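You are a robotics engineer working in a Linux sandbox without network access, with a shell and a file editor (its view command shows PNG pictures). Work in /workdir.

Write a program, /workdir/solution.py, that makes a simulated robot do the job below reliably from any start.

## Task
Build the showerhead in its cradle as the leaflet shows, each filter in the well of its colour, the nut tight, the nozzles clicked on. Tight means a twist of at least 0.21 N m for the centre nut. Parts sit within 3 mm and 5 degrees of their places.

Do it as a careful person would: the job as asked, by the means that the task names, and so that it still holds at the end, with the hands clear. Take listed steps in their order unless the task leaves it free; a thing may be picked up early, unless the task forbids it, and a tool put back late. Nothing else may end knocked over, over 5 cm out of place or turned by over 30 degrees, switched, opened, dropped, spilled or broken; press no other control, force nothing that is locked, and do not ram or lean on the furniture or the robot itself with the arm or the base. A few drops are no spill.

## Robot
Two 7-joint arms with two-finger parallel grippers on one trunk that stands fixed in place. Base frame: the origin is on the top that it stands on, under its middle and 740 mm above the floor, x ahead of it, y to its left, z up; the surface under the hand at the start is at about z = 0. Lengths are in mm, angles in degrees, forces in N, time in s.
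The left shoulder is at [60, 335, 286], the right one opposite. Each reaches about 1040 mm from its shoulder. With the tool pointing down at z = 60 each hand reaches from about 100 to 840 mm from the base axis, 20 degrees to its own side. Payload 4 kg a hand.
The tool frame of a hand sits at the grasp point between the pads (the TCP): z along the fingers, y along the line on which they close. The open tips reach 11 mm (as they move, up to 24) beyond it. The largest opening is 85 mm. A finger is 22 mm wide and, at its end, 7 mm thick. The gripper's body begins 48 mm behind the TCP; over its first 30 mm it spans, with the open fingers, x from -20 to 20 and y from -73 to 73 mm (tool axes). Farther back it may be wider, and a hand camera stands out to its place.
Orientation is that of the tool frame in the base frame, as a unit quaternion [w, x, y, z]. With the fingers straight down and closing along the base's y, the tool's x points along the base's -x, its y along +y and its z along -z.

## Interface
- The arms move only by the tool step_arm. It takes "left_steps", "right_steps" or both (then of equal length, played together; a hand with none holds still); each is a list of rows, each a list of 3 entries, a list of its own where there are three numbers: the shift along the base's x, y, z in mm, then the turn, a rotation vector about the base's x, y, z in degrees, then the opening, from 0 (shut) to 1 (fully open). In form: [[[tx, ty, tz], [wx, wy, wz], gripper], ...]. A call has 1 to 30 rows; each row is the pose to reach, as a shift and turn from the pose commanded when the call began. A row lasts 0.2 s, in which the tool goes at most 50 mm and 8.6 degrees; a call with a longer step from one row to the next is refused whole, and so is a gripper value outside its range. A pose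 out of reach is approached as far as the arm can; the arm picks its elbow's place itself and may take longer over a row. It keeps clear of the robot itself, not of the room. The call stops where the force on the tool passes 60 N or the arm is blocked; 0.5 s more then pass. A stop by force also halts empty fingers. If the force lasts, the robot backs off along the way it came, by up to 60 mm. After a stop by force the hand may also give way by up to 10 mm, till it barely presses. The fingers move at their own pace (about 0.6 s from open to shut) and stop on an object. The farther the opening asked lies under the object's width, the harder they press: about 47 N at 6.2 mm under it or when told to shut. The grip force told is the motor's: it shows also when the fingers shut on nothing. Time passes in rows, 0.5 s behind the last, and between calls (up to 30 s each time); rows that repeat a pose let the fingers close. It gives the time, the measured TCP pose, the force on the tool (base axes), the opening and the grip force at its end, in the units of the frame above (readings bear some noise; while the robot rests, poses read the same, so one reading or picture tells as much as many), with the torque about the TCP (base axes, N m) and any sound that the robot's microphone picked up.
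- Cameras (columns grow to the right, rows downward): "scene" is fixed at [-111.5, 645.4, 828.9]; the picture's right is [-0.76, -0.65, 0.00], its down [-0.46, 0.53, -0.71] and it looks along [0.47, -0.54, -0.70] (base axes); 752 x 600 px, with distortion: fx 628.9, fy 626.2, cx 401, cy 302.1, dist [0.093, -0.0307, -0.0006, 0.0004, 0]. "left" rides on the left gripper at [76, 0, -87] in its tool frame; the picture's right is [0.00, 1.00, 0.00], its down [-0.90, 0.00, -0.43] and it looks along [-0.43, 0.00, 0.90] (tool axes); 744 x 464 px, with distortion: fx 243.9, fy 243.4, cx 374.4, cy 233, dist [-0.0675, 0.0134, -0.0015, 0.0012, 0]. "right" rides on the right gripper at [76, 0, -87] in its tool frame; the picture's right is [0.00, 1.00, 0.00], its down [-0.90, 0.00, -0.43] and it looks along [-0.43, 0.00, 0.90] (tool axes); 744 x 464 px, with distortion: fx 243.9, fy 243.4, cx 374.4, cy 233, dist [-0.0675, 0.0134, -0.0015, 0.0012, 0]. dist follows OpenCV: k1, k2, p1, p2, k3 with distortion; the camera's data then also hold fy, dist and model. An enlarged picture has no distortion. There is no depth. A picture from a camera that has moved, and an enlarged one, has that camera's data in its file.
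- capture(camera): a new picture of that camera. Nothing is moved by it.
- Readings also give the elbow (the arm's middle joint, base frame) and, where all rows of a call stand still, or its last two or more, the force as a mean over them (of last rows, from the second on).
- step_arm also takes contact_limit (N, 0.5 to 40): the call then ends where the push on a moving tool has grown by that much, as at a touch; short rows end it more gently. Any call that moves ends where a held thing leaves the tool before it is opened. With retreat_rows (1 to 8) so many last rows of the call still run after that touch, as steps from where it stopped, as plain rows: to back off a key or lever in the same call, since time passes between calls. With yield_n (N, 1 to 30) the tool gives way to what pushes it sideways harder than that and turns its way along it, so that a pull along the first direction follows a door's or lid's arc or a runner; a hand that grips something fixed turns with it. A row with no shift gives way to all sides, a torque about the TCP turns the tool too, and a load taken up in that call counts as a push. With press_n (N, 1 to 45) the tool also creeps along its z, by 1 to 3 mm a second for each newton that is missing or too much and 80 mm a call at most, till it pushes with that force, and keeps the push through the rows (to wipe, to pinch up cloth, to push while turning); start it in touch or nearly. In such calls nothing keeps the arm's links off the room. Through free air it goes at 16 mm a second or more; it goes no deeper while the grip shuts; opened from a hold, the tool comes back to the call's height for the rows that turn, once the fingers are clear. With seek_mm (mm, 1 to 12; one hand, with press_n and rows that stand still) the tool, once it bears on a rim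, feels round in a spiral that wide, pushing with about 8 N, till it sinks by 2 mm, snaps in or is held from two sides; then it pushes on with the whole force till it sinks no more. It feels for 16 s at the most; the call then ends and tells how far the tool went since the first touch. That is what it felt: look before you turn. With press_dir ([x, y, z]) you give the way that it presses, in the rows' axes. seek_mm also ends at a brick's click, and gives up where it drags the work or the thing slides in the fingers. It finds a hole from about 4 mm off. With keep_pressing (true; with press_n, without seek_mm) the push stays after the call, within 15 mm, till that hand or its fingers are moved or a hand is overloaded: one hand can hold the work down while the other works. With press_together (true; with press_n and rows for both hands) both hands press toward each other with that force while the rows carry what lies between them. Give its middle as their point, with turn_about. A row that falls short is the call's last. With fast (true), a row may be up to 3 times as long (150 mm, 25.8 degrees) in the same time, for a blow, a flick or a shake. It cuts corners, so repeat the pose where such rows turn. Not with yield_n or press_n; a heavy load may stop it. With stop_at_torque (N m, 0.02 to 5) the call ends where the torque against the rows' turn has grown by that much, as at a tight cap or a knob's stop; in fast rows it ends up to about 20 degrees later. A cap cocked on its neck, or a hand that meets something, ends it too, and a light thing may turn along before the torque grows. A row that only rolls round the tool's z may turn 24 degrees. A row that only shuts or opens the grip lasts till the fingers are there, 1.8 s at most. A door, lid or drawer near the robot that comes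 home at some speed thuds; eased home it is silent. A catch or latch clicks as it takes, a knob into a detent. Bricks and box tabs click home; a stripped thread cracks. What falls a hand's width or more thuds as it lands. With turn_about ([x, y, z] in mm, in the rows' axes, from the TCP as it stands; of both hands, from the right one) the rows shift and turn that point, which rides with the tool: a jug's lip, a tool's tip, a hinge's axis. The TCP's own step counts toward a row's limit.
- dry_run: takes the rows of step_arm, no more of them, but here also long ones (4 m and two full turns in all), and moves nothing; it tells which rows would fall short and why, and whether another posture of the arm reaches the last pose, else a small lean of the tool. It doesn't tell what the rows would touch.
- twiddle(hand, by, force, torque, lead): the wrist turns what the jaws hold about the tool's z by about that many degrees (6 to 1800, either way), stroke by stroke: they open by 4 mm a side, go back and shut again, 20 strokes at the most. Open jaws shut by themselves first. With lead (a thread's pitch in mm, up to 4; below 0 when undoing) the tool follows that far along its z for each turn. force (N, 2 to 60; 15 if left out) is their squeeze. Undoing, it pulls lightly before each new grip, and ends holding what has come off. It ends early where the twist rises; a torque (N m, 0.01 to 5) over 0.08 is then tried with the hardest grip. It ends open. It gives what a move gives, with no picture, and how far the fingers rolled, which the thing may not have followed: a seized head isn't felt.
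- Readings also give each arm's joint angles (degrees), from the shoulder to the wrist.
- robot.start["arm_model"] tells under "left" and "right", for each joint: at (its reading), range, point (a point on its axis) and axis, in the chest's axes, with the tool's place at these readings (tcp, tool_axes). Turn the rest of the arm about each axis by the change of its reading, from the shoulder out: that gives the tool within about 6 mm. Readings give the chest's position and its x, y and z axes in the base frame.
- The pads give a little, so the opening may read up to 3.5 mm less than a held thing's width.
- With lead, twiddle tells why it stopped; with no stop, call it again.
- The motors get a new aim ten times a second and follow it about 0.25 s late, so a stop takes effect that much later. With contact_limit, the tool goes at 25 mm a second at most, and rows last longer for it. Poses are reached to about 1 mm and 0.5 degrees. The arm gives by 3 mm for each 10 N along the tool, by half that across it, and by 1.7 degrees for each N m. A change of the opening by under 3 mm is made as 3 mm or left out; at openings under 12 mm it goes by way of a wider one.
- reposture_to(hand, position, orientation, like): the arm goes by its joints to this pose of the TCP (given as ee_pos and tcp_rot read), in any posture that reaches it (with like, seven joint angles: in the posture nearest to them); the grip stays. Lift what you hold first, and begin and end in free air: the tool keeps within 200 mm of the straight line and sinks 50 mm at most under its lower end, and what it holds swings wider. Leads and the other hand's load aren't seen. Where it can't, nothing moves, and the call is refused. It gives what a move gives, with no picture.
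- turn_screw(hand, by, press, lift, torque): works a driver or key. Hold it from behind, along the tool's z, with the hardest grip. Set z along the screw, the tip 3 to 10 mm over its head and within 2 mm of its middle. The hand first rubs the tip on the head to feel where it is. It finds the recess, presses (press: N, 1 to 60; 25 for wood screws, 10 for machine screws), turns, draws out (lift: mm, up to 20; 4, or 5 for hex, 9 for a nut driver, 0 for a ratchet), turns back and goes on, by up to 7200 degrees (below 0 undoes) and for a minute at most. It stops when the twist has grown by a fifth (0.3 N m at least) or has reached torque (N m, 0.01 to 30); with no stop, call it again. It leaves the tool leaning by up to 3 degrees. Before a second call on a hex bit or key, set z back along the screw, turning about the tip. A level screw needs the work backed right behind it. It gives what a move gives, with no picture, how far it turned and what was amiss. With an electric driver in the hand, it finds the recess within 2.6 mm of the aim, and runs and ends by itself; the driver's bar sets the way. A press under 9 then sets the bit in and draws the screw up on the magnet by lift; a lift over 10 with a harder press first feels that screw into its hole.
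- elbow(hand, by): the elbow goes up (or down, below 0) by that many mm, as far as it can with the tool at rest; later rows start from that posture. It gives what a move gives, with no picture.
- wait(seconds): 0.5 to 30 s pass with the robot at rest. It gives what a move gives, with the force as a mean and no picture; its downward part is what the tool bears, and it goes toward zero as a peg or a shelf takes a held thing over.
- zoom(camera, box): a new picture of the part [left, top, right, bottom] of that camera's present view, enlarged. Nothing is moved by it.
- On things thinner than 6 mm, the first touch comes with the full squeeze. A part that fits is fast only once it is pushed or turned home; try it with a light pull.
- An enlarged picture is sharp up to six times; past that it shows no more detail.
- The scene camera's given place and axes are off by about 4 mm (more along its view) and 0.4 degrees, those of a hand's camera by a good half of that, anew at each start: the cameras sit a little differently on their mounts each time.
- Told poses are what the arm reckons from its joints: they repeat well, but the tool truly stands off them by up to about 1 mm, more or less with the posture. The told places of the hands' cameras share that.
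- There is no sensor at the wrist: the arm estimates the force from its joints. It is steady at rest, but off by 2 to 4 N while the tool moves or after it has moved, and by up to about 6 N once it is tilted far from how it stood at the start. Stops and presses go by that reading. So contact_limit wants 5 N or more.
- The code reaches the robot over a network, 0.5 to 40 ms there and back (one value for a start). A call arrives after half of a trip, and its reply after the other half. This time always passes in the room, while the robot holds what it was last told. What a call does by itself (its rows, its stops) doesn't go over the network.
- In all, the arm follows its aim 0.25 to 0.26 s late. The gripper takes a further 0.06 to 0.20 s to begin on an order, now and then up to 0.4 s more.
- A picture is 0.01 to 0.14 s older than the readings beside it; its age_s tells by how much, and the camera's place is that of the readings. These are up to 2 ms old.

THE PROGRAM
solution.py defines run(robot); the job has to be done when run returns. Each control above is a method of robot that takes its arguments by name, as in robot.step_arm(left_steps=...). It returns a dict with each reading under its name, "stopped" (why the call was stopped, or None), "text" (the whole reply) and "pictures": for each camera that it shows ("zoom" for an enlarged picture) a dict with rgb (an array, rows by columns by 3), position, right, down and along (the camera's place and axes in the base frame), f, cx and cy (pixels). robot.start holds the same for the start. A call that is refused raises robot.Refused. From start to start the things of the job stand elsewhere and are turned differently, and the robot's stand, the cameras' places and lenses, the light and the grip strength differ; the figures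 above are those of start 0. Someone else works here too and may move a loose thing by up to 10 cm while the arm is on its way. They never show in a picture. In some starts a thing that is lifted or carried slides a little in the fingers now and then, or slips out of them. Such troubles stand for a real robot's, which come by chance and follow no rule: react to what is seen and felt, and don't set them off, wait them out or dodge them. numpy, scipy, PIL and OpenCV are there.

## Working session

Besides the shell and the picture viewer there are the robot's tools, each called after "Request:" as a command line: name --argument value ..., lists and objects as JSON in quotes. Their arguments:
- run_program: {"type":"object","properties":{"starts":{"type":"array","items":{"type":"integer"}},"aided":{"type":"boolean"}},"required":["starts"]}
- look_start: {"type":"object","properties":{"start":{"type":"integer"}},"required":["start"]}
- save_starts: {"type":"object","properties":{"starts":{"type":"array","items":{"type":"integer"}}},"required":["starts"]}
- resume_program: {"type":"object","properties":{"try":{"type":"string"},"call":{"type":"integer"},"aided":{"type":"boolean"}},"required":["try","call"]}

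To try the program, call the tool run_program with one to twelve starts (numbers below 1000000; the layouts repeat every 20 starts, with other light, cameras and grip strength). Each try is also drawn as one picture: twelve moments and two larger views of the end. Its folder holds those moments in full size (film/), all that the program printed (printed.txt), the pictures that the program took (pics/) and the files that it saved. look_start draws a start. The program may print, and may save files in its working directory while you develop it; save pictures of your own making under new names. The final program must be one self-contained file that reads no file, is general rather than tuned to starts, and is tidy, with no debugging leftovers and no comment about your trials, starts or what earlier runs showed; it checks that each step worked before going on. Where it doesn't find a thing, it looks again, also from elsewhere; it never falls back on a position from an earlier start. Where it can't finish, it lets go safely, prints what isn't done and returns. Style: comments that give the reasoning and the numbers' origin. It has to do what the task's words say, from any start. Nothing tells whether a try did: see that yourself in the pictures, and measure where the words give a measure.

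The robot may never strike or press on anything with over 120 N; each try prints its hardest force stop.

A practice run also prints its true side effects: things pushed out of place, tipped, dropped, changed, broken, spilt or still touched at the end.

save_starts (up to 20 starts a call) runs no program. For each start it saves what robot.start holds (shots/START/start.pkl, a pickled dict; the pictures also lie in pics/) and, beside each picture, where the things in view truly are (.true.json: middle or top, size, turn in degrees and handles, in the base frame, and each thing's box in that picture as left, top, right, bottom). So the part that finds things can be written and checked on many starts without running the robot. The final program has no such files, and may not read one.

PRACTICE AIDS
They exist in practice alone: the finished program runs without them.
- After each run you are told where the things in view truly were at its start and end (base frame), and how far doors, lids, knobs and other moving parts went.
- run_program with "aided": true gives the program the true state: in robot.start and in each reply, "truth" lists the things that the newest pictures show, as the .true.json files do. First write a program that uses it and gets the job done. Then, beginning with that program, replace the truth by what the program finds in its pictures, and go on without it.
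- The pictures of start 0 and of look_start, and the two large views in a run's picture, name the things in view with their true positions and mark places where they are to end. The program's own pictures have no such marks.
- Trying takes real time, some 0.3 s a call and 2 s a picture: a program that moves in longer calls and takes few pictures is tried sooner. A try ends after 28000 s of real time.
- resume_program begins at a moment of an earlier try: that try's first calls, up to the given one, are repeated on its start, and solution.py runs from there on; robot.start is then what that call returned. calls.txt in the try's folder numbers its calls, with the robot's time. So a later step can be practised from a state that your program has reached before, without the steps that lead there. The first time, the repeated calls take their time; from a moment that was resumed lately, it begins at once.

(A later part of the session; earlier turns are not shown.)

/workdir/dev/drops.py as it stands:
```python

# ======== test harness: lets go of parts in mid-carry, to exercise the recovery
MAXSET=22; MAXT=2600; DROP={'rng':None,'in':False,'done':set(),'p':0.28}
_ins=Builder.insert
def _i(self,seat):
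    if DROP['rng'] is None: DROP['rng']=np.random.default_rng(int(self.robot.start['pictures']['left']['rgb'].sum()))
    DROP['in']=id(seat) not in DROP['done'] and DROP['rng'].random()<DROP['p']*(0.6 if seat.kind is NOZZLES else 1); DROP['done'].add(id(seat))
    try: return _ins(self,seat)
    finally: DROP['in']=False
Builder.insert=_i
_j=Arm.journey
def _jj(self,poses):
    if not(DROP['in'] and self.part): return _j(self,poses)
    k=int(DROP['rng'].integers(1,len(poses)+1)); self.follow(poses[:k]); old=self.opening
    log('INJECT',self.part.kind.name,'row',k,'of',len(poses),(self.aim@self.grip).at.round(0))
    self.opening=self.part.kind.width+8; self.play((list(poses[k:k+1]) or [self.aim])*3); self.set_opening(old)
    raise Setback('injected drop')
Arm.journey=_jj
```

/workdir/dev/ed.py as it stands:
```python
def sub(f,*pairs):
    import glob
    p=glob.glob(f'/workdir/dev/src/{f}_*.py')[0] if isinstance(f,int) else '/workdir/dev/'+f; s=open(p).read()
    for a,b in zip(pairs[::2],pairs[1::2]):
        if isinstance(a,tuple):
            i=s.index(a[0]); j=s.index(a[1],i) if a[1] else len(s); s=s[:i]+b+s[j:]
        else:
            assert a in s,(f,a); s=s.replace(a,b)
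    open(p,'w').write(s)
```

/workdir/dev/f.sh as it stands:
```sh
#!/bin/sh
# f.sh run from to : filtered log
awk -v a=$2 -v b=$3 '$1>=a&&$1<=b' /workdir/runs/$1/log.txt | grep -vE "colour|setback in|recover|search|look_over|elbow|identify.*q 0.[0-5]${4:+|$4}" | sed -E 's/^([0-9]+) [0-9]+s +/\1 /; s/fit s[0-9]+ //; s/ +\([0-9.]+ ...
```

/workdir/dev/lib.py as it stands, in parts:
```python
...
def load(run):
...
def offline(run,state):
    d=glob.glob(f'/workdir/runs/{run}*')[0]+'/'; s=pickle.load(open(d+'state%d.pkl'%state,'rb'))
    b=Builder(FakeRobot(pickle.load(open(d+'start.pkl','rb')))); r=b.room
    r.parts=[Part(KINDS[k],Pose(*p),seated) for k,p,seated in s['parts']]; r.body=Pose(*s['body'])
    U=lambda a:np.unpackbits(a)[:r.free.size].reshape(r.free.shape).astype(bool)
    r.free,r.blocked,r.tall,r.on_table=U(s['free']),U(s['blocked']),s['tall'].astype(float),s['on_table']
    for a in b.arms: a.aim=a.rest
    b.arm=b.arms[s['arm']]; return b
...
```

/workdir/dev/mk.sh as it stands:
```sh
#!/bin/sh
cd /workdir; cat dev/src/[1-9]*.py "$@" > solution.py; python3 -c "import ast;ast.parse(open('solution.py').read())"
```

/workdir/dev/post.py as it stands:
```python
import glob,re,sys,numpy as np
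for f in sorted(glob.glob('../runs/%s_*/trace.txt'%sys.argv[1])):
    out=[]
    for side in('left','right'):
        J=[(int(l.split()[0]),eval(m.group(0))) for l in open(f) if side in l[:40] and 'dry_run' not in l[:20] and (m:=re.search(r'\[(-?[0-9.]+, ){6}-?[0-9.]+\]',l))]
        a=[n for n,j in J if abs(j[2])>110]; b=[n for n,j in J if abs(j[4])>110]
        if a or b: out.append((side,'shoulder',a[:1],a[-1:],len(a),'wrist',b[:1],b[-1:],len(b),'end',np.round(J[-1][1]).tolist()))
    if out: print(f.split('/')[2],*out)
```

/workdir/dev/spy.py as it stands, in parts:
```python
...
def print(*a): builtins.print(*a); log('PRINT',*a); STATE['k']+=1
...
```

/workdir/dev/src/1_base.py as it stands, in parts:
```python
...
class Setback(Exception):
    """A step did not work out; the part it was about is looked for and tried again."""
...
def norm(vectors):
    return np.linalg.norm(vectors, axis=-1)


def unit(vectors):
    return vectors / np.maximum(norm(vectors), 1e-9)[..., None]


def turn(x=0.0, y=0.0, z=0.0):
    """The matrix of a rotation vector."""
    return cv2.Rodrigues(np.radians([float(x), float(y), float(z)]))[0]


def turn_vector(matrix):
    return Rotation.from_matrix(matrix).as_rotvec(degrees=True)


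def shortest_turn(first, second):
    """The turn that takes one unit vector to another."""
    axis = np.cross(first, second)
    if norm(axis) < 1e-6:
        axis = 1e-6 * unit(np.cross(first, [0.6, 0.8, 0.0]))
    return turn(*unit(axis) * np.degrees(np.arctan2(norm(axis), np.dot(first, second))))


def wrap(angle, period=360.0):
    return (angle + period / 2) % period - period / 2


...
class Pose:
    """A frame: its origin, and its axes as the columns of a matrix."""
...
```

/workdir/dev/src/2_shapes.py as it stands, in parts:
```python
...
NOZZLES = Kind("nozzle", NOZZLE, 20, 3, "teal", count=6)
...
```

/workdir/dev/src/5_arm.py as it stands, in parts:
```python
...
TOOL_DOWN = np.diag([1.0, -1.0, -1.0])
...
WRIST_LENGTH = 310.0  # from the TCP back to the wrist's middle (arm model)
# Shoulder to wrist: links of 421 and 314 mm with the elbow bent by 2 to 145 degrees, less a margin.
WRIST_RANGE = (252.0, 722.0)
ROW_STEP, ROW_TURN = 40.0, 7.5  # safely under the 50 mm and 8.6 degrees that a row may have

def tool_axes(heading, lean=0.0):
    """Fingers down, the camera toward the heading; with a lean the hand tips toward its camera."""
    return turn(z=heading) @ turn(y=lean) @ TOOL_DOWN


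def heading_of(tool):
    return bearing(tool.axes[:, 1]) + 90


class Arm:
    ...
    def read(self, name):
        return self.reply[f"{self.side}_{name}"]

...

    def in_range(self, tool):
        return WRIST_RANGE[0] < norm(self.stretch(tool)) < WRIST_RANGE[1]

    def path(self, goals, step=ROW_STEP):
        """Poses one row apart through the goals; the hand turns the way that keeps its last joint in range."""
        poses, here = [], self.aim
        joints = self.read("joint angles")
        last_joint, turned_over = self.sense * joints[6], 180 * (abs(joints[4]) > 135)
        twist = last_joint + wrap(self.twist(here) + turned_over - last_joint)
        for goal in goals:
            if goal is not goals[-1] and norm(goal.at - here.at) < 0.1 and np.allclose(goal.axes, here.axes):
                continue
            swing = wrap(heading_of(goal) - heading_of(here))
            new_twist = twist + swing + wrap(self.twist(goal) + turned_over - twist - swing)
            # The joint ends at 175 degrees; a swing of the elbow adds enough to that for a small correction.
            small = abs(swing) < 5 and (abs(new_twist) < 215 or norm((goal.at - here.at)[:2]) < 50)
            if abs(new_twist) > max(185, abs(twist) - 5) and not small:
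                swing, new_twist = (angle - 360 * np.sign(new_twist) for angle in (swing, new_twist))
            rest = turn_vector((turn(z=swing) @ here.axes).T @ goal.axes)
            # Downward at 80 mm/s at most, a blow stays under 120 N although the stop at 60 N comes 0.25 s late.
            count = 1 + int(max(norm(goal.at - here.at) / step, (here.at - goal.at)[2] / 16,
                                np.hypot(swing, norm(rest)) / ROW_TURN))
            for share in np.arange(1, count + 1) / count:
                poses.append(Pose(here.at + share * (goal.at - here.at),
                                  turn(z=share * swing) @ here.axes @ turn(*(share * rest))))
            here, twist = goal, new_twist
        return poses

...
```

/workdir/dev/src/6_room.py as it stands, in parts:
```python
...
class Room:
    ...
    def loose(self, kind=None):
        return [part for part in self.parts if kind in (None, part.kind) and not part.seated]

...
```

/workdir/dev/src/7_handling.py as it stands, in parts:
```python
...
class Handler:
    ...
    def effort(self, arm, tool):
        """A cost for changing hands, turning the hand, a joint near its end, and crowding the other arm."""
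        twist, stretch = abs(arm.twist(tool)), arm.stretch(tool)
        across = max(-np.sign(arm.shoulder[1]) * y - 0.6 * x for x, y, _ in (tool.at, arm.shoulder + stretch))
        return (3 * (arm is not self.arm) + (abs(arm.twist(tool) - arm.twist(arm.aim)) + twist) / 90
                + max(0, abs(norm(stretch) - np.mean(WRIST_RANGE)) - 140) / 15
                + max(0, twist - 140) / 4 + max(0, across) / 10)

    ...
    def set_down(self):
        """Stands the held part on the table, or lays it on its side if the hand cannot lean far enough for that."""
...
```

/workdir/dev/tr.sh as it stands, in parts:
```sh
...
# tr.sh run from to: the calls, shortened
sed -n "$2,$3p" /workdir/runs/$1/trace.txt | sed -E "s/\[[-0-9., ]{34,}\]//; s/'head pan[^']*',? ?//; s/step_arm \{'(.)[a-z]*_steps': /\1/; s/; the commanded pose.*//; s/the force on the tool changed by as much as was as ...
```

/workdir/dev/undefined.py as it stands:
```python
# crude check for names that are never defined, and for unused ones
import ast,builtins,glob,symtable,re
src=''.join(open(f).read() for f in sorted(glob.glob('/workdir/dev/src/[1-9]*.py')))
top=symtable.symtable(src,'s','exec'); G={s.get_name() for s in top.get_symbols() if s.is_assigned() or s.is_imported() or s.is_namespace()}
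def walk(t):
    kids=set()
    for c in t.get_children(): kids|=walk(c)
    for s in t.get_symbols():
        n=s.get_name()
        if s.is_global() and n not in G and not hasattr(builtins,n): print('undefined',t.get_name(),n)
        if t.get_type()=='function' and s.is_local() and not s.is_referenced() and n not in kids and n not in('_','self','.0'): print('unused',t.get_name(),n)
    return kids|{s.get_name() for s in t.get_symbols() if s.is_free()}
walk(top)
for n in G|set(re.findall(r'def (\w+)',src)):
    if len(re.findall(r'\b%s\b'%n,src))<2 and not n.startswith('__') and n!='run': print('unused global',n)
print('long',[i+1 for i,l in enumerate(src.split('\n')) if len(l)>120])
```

```bash
cd /workdir/dev && grep -n "blocked" ../runs/031_start327/log.txt | head -3; n=$(grep -m1 "blocked" ../runs/031_start327/log.txt | cut -d' ' -f1); ./f.sh 031_start327 $((n-15)) $((n+8)) "NOZZLE.*q 0.[0-6]"; sed -n "$((n-3)),$((n))p" ../runs/031_start327/trace.txt | cut -c1-330; ./f.sh 031_start291 0 1200 "fit|look_closely|identify|measure|check|touch|twiddle|press|HEARD|place to look" | awk '/INJECT nozzle/{p=1} p' | head -40
```

```text
646:424 806s touch 7 stopped in row 6 (right hand): the arm was blocked (upper ar [306.0, -67.5, 33.3] 20.1
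647:426 810s   setback in set_down stopped in row 4 (right hand): the arm was blocked (upper arm on something outside); the commanded pose is now the measured one
648:426 810s PRINT nozzle: stopped in row 4 (right hand): the arm was blocked (upper arm on something outside); the commanded pose is now the measured one; trying again
412 chose it right cost 40.1 pinch 30 tilt 54 head -30 open 38 [294. -70. 24.] failed 0
413 look_closely NOZZLE [318.3 -84.4 9.3] tilt 84.4 yaw 47.0 q 0.86
415 touch 10 [296.4, -72.1, 25.9] 38.0
417 insert nozzle
417 set_down
422 chose a free spot on the table right cost 1.3 pinch 0 tilt 35 head -40 open 0 [301. -69. 27.] failed 0
424 touch 7 stopped in row 6 (right hand): the arm was blocked (upper ar [306.0, -67.5, 33.3] 20.1
426 PRINT nozzle: stopped in row 4 (right hand): the arm was blocked (upper arm on something outside); the commanded pose is 
421 elbow {'hand': 'right', 'by': 200} -> 801.4 [297.9, -68.1, 37.6] [2.2, 3.9, -0.7] 20.1 44.2 [14.7, 40.1, -29.8, 120.7, -168.7, -26.9, 93.5] ['right hand out of reach, approached as far as the arm can: row 1']
422 step_arm {'right_steps': (4, [2.8, -0.4, 1.3], [13.1, 16.4, -2.5], 0.0)} -> 802.7 [300.6, -68.8, 38.7] [1.1, 4.0, 0.3] 20.1 43.8 [-10.7, 58.0, -49.8, 113.7, -165.6, -37.7, 100.1] []
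423 zoom {'camera': 'right', 'box': [307, 229, 446, 316]} -> 
424 step_arm {'right_steps': (6, [0.1, -0.2, -17.7], [0.1, 0.0, -0.1], 0.0), 'contact_limit': 7} -> 806.1 [306.0, -67.5, 33.3] [0.6, 3.5, 0.3] 20.1 44.0 [-10.2, 58.0, -50.3, 114.1, -162.2, -36.1, 97.8] ['the right upper arm leant on something, up to 78 N', 'hardest press of base, trunk or arm so far: 78 N', 'stopped in row 6 (ri
563 INJECT nozzle row 4 of 7 [234. -74. 93.]
565 PRINT nozzle: injected drop
569 take nozzle
571 chose it right cost 50.1 pinch 0 tilt 0 head 105 open 38 [217. 16. 27.] failed 0
572 PRINT nozzle: the nozzle is no longer where it was
577 take nozzle
582 chose it right cost 55.0 pinch 33 tilt 45 head -55 open 38 [209. -36. 25.] failed 0
587 PRINT nozzle: the nozzle was not between the fingers
594 take nozzle
616 chose it left cost 64.3 pinch 60 tilt 0 head 226 open 38 [ 217. -117. 27.] failed 2
621 insert nozzle
621 set_down
623 chose a free spot on the table left cost 0.7 pinch 0 tilt 0 head 240 open 0 [ 190. -100. 27.] failed 0
627 take nozzle
637 chose it right cost 54.1 pinch 33 tilt 45 head -76 open 38 [186. -84. 25.] failed 0
642 insert nozzle
642 set_down
657 chose a free spot on the table right cost 84.2 pinch 0 tilt 44 head 0 open 0 [ 308. -180. 27.] failed 1
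661 take nozzle
667 chose it left cost 64.1 pinch 60 tilt 0 head 269 open 33 [ 289. -180. 29.] failed 0
672 insert nozzle
672 set_down
674 chose a free spot on the table left cost 45.2 pinch 0 tilt 0 head 40 open 0 [ 290. -180. 29.] failed 0
678 take nozzle
688 PRINT nozzle: the nozzle was not reached (the right arm fell short)
692 take nozzle
700 chose it right cost 46.7 pinch 33 tilt 44 head -50 open 38 [ 301. -193. 27.] failed 0
705 insert nozzle
705 set_down
725 PRINT nozzle: the right arm fell short
727 set_down
748 set_down
786 set_down
800 take nozzle
816 chose it right cost 31.8 pinch 24 tilt 14 head 0 open 38 [ 249. -354. 27.] failed 1
821 insert nozzle
821 set_down
826 chose a free spot on the table right cost 0.1 pinch 0 tilt 14 head 0 open 0 [ 336. -360. 27.] failed 0
834 REPOSTURE right [0.4, 4.1, 0.3, 124.5, 0.1, 51.5, -0.3] None
834 take nozzle
```

```bash
cd /workdir/dev && grep -c "leant on\|ramm" ../runs/0[23]*/trace.txt | grep -v ":0"; grep -ho "the [a-z ]* leant on [a-z ]*, up to [0-9]* N" ../runs/02[4-9]*/trace.txt ../runs/03*/trace.txt | sort | uniq -c; sed -n 398,434p ../runs/031_start327/trace.txt | grep -v "zoom\|dry_run\|capture" | sed -E "s/step_arm \{'(.)[a-z]*_steps': /\1/; s/-> [0-9.]+ (\[[^]]*\]) \[[^]]*\] [0-9.]+ [0-9.]+/\1/" | cut -c1-190; python3 - <<'EOF'
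import pickle,numpy as np
s=pickle.load(open('/workdir/runs/031_start327/start.pkl','rb'))
for k,v in s['arm_model']['right'].items(): print(k,np.round(v,2).tolist())
EOF
```

```text
../runs/031_start327/trace.txt:3
      1 the right upper arm leant on something, up to 64 N
      1 the right upper arm leant on something, up to 70 N
      1 the right upper arm leant on something, up to 78 N
398 r(2, [6.1, -1.2, -17.5], [1.0, 5.5, 0.2], 33.0)} [277.1, -40.2, 57.3] [23.4, 38.4, -36.3, 118.1, 29.7, 35.4, 1.0] []
399 r(6, [-2.7, 0.4, -28.1], [-0.0, 0.0, 0.0], 33.0), 'contact_limit': 10} [273.7, -40.9, 28.2] [26.6, 41.5, -32.3, 119.5, 32.7, 30.4, -1.7] []
400 r(2, [0.0, 0.0, 0.0], [0.0, 0.0, 0.0], 0.0)} [273.8, -40.6, 28.1] [26.6, 41.5, -32.3, 119.5, 32.7, 30.4, -1.7] []
401 r(2, [1.1, -0.2, 11.9], [0.0, 0.0, 0.0], 0.0)} [275.0, -40.4, 40.5] [25.3, 40.1, -34.0, 119.0, 31.3, 32.5, -0.5] []
403 elbow {'hand': 'right', 'by': 200} [275.3, -40.4, 40.3] [35.0, 36.6, -19.7, 119.3, 14.1, 29.0, 16.2] ['right hand out of reach, approached as far as the arm can: row 1']
404 r(7, [34.8, -39.8, 0.5], [-1.9, -5.1, -20.1], 0.0)} [309.5, -80.3, 41.0] [37.2, 33.6, -10.2, 123.5, 13.7, 24.0, 2.0] []
406 r(7, [0.2, -0.7, -18.5], [-0.0, -0.0, -0.0], 0.0), 'contact_limit': 7} [310.7, -80.9, 28.2] [37.7, 35.4, -9.2, 123.8, 14.3, 21.7, 1.6] ["stopped in row 7 (right hand): the force on the t
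407 r(2, [0.0, 0.0, 0.0], [0.0, 0.0, 0.0], 29.2)} [310.6, -80.9, 28.1] [37.7, 35.4, -9.2, 123.8, 14.3, 21.7, 1.6] []
408 r(4, [0.0, 0.0, 45.0], [0.0, 0.0, 0.0], 29.2)} [310.1, -80.8, 73.9] [35.2, 28.9, -12.5, 122.1, 12.0, 30.0, 3.6] []
410 r(6, [-19.1, 11.4, -1.3], [14.9, -16.6, -35.6], 38.0)} [291.6, -69.8, 72.4] [79.2, 26.5, 26.5, 143.1, -0.7, -5.9, -32.1] []
411 r(6, [-19.3, 11.6, -1.4], [2.3, -22.3, -35.7], 38.0)} [271.2, -57.9, 70.6] [92.4, 40.7, 3.7, 131.5, -110.5, -43.9, 11.9] []
412 r(5, [-9.4, 5.8, -21.0], [-4.0, -10.3, -18.0], 38.0)} [262.5, -51.9, 49.1] [94.2, 53.8, 2.9, 114.1, -130.2, -60.3, 13.6] []
414 r(2, [15.8, -9.3, -5.7], [2.8, 4.8, 0.2], 38.0)} [278.2, -61.0, 43.9] [90.0, 50.4, 3.1, 118.3, -126.8, -53.4, 13.7] []
415 r(6, [18.4, -10.7, -18.3], [-0.0, 0.0, 0.0], 38.0), 'contact_limit': 10} [296.4, -72.1, 25.9] [89.2, 53.0, 5.9, 119.8, -123.4, -49.0, 11.2] []
416 r(2, [0.0, 0.0, 0.0], [0.0, 0.0, 0.0], 0.0)} [296.4, -72.1, 25.9] [89.2, 53.1, 5.9, 119.8, -123.3, -49.0, 11.2] []
417 r(2, [-7.9, 4.5, 7.8], [0.0, 0.0, 0.0], 0.0)} [288.4, -66.9, 32.7] [89.7, 52.0, 4.9, 119.1, -125.0, -50.8, 12.4] []
419 r(5, [5.0, -0.7, 2.3], [18.6, 29.8, -4.0], 0.0)} [293.7, -68.3, 35.5] [52.9, 35.6, -10.4, 124.7, -135.1, -29.1, 43.1] []
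420 r(4, [4.0, -0.4, 1.8], [16.4, 22.8, -3.3], 0.0)} [298.2, -68.3, 37.5] [8.0, 43.6, -40.1, 120.5, -153.5, -29.3, 78.7] []
421 elbow {'hand': 'right', 'by': 200} [297.9, -68.1, 37.6] [14.7, 40.1, -29.8, 120.7, -168.7, -26.9, 93.5] ['right hand out of reach, approached as far as the arm can: row 1']
422 r(4, [2.8, -0.4, 1.3], [13.1, 16.4, -2.5], 0.0)} [300.6, -68.8, 38.7] [-10.7, 58.0, -49.8, 113.7, -165.6, -37.7, 100.1] []
424 r(6, [0.1, -0.2, -17.7], [0.1, 0.0, -0.1], 0.0), 'contact_limit': 7} [306.0, -67.5, 33.3] [-10.2, 58.0, -50.3, 114.1, -162.2, -36.1, 97.8] ['the right upper arm leant on something, up to
425 r(2, [0.0, 0.0, 0.0], [0.0, 0.0, 0.0], 34.1)} [306.1, -67.5, 33.3] [-10.3, 58.0, -50.3, 114.1, -162.2, -36.1, 97.7] ['hardest press of base, trunk or arm so far: 78 N']
426 r(4, [18.5, -16.0, 37.8], [0.0, 0.0, 0.0], 34.1)} [315.1, -73.5, 64.7] [-13.3, 55.9, -55.0, 112.1, -161.8, -42.5, 97.3] ['the right upper arm leant on something, up to 64 N', 'hardest pr
427 r(3, [12.4, -10.3, 25.3], [0.0, 0.0, 0.0], 34.1)} [322.2, -77.1, 88.5] [-15.2, 54.3, -58.4, 110.4, -161.6, -47.0, 96.7] ['the right upper arm leant on something, up to 70 N', 'hardest pr
429 elbow {'hand': 'right', 'by': 200} [322.2, -77.1, 88.5] [-10.6, 48.9, -48.9, 110.5, -173.2, -45.3, 108.3] ['right hand out of reach, approached as far as the arm can: row 1', 'hardest pr
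430 r(5, [-44.0, -8.1, 39.8], [-4.4, -10.7, 34.3], 34.1)} [278.6, -85.2, 128.2] [-3.9, 45.8, -63.3, 109.7, -154.3, -60.8, 108.0] ['hardest press of base, trunk or arm so far: 78 N']
431 elbow {'hand': 'right', 'by': 200} [277.8, -85.5, 128.2] [6.5, 35.6, -42.7, 110.3, -171.0, -56.1, 125.9] ['right hand out of reach, approached as far as the arm can: row 1', 'hardest pre
432 r(5, [-44.1, -8.1, 39.9], [2.5, -11.4, 34.3], 34.1)} [234.8, -94.0, 168.5] [5.2, 27.7, -61.1, 117.0, -157.9, -58.6, 134.3] ['hardest press of base, trunk or arm so far: 78 N']
433 elbow {'hand': 'right', 'by': 200} [234.8, -93.8, 168.2] [26.1, 18.3, -29.9, 117.5, -174.0, -55.0, 153.1] ['right hand out of reach, approached as far as the arm can: row 1', 'hardest pr
434 r(5, [-35.3, -6.3, 31.8], [6.3, -6.7, 27.5], 34.1)} [198.7, -99.5, 199.8] [8.0, 7.8, -55.7, 124.1, -171.4, -51.8, 171.2] ['hardest press of base, trunk or arm so far: 78 N']
at [48.29, 22.19, 1.47, 78.97, -0.55, 78.83, 133.18]
range [[-175.0, 175.0], [-126.0, 126.0], [-175.0, 175.0], [2.0, 145.0], [-175.0, 175.0], [-117.0, 117.0], [-175.0, 175.0]]
point [[60.0, -330.0, -128.3], [64.0, -333.6, 0.0], [121.6, -278.5, 194.8], [169.8, -214.8, 389.6], [305.1, -61.4, 349.2], [376.1, 14.5, 328.8], [376.0, 14.7, 161.3]]
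axis [[0.0, 0.0, 1.0], [-0.75, 0.67, 0.0], [-0.25, -0.28, -0.93], [-0.73, 0.68, -0.01], [-0.67, -0.72, 0.19], [-0.73, 0.68, -0.0], [-0.0, -0.0, 1.0]]Traceback (most recent call last):
  File "<stdin>", line 3, in <module>
    return _wrapfunc(a, 'round', decimals=decimals, out=out)
    return _wrapit(obj, method, *args, **kwds)
    result = getattr(arr, method)(*args, **kwds)
numpy._core._exceptions._UFuncOutputCastingError: Cannot cast ufunc 'multiply' output from dtype('float64') to dtype('bool') with casting rule 'same_kind'
```

View /workdir/runs/031_start327/film.png

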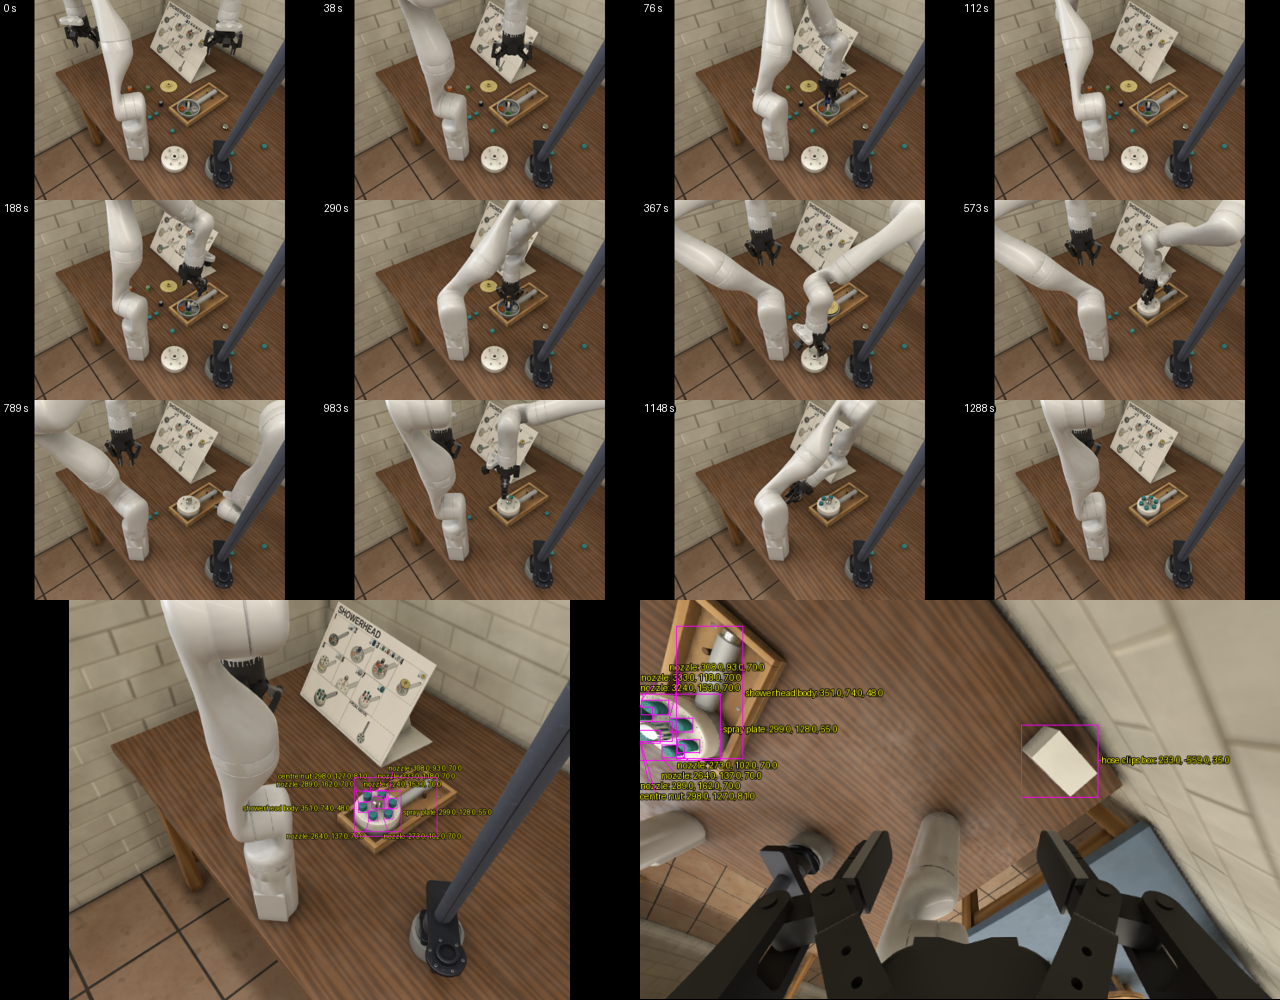

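```bash
cd /workdir/dev && cat > /tmp/e.py <<'EOF'
exec(open('/workdir/dev/ed.py').read())
sub(5,
'''# Shoulder to wrist: links of 421 and 314 mm with the elbow bent by 2 to 145 degrees, less a margin.
WRIST_RANGE = (252.0, 722.0)
''','''UPPER_ARM, FOREARM = 421.0, 314.0  # (arm model)
WRIST_RANGE = (252.0, 722.0)  # shoulder to wrist with the elbow bent by 2 to 145 degrees, less a margin
''',
'''    def in_range(self, tool):''','''    def bend(self, tool):
        """How far the fingers point down from the forearm's line, with the elbow up. Near 0 the wrist flips over."""
        stretch, fingers = self.stretch(tool), tool.axes[:, 2]
        length = np.clip(norm(stretch), *WRIST_RANGE)
        at_wrist = np.arccos((length ** 2 + FOREARM ** 2 - UPPER_ARM ** 2) / (2 * length * FOREARM))
        slope = np.arctan2(fingers[2], fingers @ unit(stretch * [1, 1, 0]))
        return np.degrees(np.arcsin(unit(stretch)[2]) - at_wrist - slope)

    def in_range(self, tool):''',
'''        """Poses one row apart through the goals; the hand turns the way that keeps its last joint in range."""
''','''        """Poses one row apart through the goals.

        The hand tips the shortest way, which moves wrist and elbow least, and rolls about its fingers
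        the way round that keeps its last joint in range.
        """
''',
'''            swing = wrap(heading_of(goal) - heading_of(here))
''','''            tip = turn_vector(shortest_turn(here.axes[:, 2], goal.axes[:, 2]))
            swing = Pose(axes=goal.axes.T @ turn(*tip) @ here.axes).yaw
''',
'''            rest = turn_vector((turn(z=swing) @ here.axes).T @ goal.axes)
''','',
'''np.hypot(swing, norm(rest))''','''np.hypot(swing, norm(tip))''',
'''turn(z=share * swing) @ here.axes @ turn(*(share * rest))''','''turn(*share * tip) @ here.axes @ turn(z=-share * swing)''')
sub(7,
'''                + max(0, twist - 140) / 4 + max(0, across) / 10)''',
'''                + (tool.tilt < 170) * max(0, 20 - arm.bend(tool)) / 2
                + max(0, twist - 140) / 4 + max(0, across) / 10)''',
'''        """A cost for changing hands, turning the hand, a joint near its end, and crowding the other arm."""''',
'''        """A cost for changing hands, turning, a joint near its end, a straight wrist, and crowding the other arm."""''')
EOF
python3 /tmp/e.py; cat > /tmp/t4.py <<'EOF'
exec(open('/workdir/dev/lib.py').read())
b=offline('031_start321',322); a=b.arms[1]
print(a.bend(Pose([310,-81,74],tool_axes(0))))
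rng=np.random.default_rng(0); worst=0;end=0
for i in range(300):
    a.aim=Pose([400,-200,100],tool_axes(rng.uniform(-180,180),rng.choice([0,0.001,45,-45,30])))
    g=Pose([350,-100,100],tool_axes(rng.uniform(-180,180),rng.choice([0,45,-45,15])))
    P=[a.aim]+a.path([g]); worst=max(worst,*(norm(turn_vector(p.axes@q.axes.T)) for p,q in zip(P,P[1:]))); end=max(end,norm(turn_vector(P[-1].axes@g.axes.T)))
print(worst,end)
# the set-down that found no option
b.arm=a; a.aim=Pose([388,-80,70],tool_axes(94,-45)); a.opening=0
a.part=b.room.loose(NOZZLES)[0]
for at,sw in (([-2.4,0,18.4],-140.3),([4.5,0,29.8],-35),([0,0,27],0)):
    a.grip=Pose(at,turn(y=-sw)@TOOL_DOWN); print('swing',np.degrees(np.arctan2(a.grip.axes[0,2],-a.grip.axes[2,2])))
    def bb(options,what):
        o=min(options,key=lambda o:o.cost); print(len(options),o.cost,o.poses[1].at,180-o.poses[1].tilt,(o.poses[1]@a.grip).tilt); raise Setback('x')
    b.begin_best=bb
    try: b.set_down()
    except Setback: pass
EOF
python3 /tmp/t4.py; ./mk.sh; awk 'length>120 {print FILENAME": "FNR}' src/*.py; python3 undefined.py | grep -v unused; python3 post.py 031 | tail -15
```

```text
30.036548678494654
7.49729723709769 5.729577951306501e-05
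swing -140.30000000000004
46 1.2788190448895755 [ 391.72029237 -149.75626283   30.68999457] 39.69999999999993 180.0
swing -35.0
31 1.4311713679785454 [ 403.4063936  -140.           26.99182488] 35.0 8.537736462515939e-07
swing 0.0
72 0.9788066927576975 [ 390. -140.   27.] 0.0 0.0
long []
031_start291 ('right', 'shoulder', [634], [1067], 122, 'wrist', [191], [199], 9, 'end', [39.0, -21.0, 35.0, 115.0, 12.0, 82.0, -8.0])
031_start320 ('right', 'shoulder', [], [], 0, 'wrist', [708], [722], 13, 'end', [19.0, -18.0, 24.0, 116.0, 7.0, 81.0, 2.0])
031_start322 ('left', 'shoulder', [], [], 0, 'wrist', [481], [482], 2, 'end', [-1.0, -15.0, 10.0, 115.0, 3.0, 80.0, 10.0]) ('right', 'shoulder', [495], [534], 24, 'wrist', [], [], 0, 'end', [-1.0, -15.0, 11.0, 115.0, 3.0, 80.0, 11.0])
031_start325 ('left', 'shoulder', [], [], 0, 'wrist', [366], [433], 21, 'end', [-3.0, -15.0, 9.0, 115.0, 2.0, 80.0, 12.0])
031_start327 ('right', 'shoulder', [], [], 0, 'wrist', [411], [434], 20, 'end', [-4.0, -15.0, 8.0, 114.0, 2.0, 80.0, 12.0])
031_start328 ('left', 'shoulder', [25], [127], 73, 'wrist', [], [], 0, 'end', [32.0, -20.0, 31.0, 116.0, 10.0, 82.0, -3.0]) ('right', 'shoulder', [360], [432], 23, 'wrist', [367], [432], 17, 'end', [-65.0, -45.0, -143.0, 138.0, -114.0, -11.0, -156.0])
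031_start330 ('left', 'shoulder', [397], [422], 20, 'wrist', [], [], 0, 'end', [19.0, -18.0, 24.0, 115.0, 7.0, 81.0, 3.0])
```

```bash
cd /workdir/dev && ./mk.sh dev/spy.py dev/drops.py
```

```text
(no output)
```

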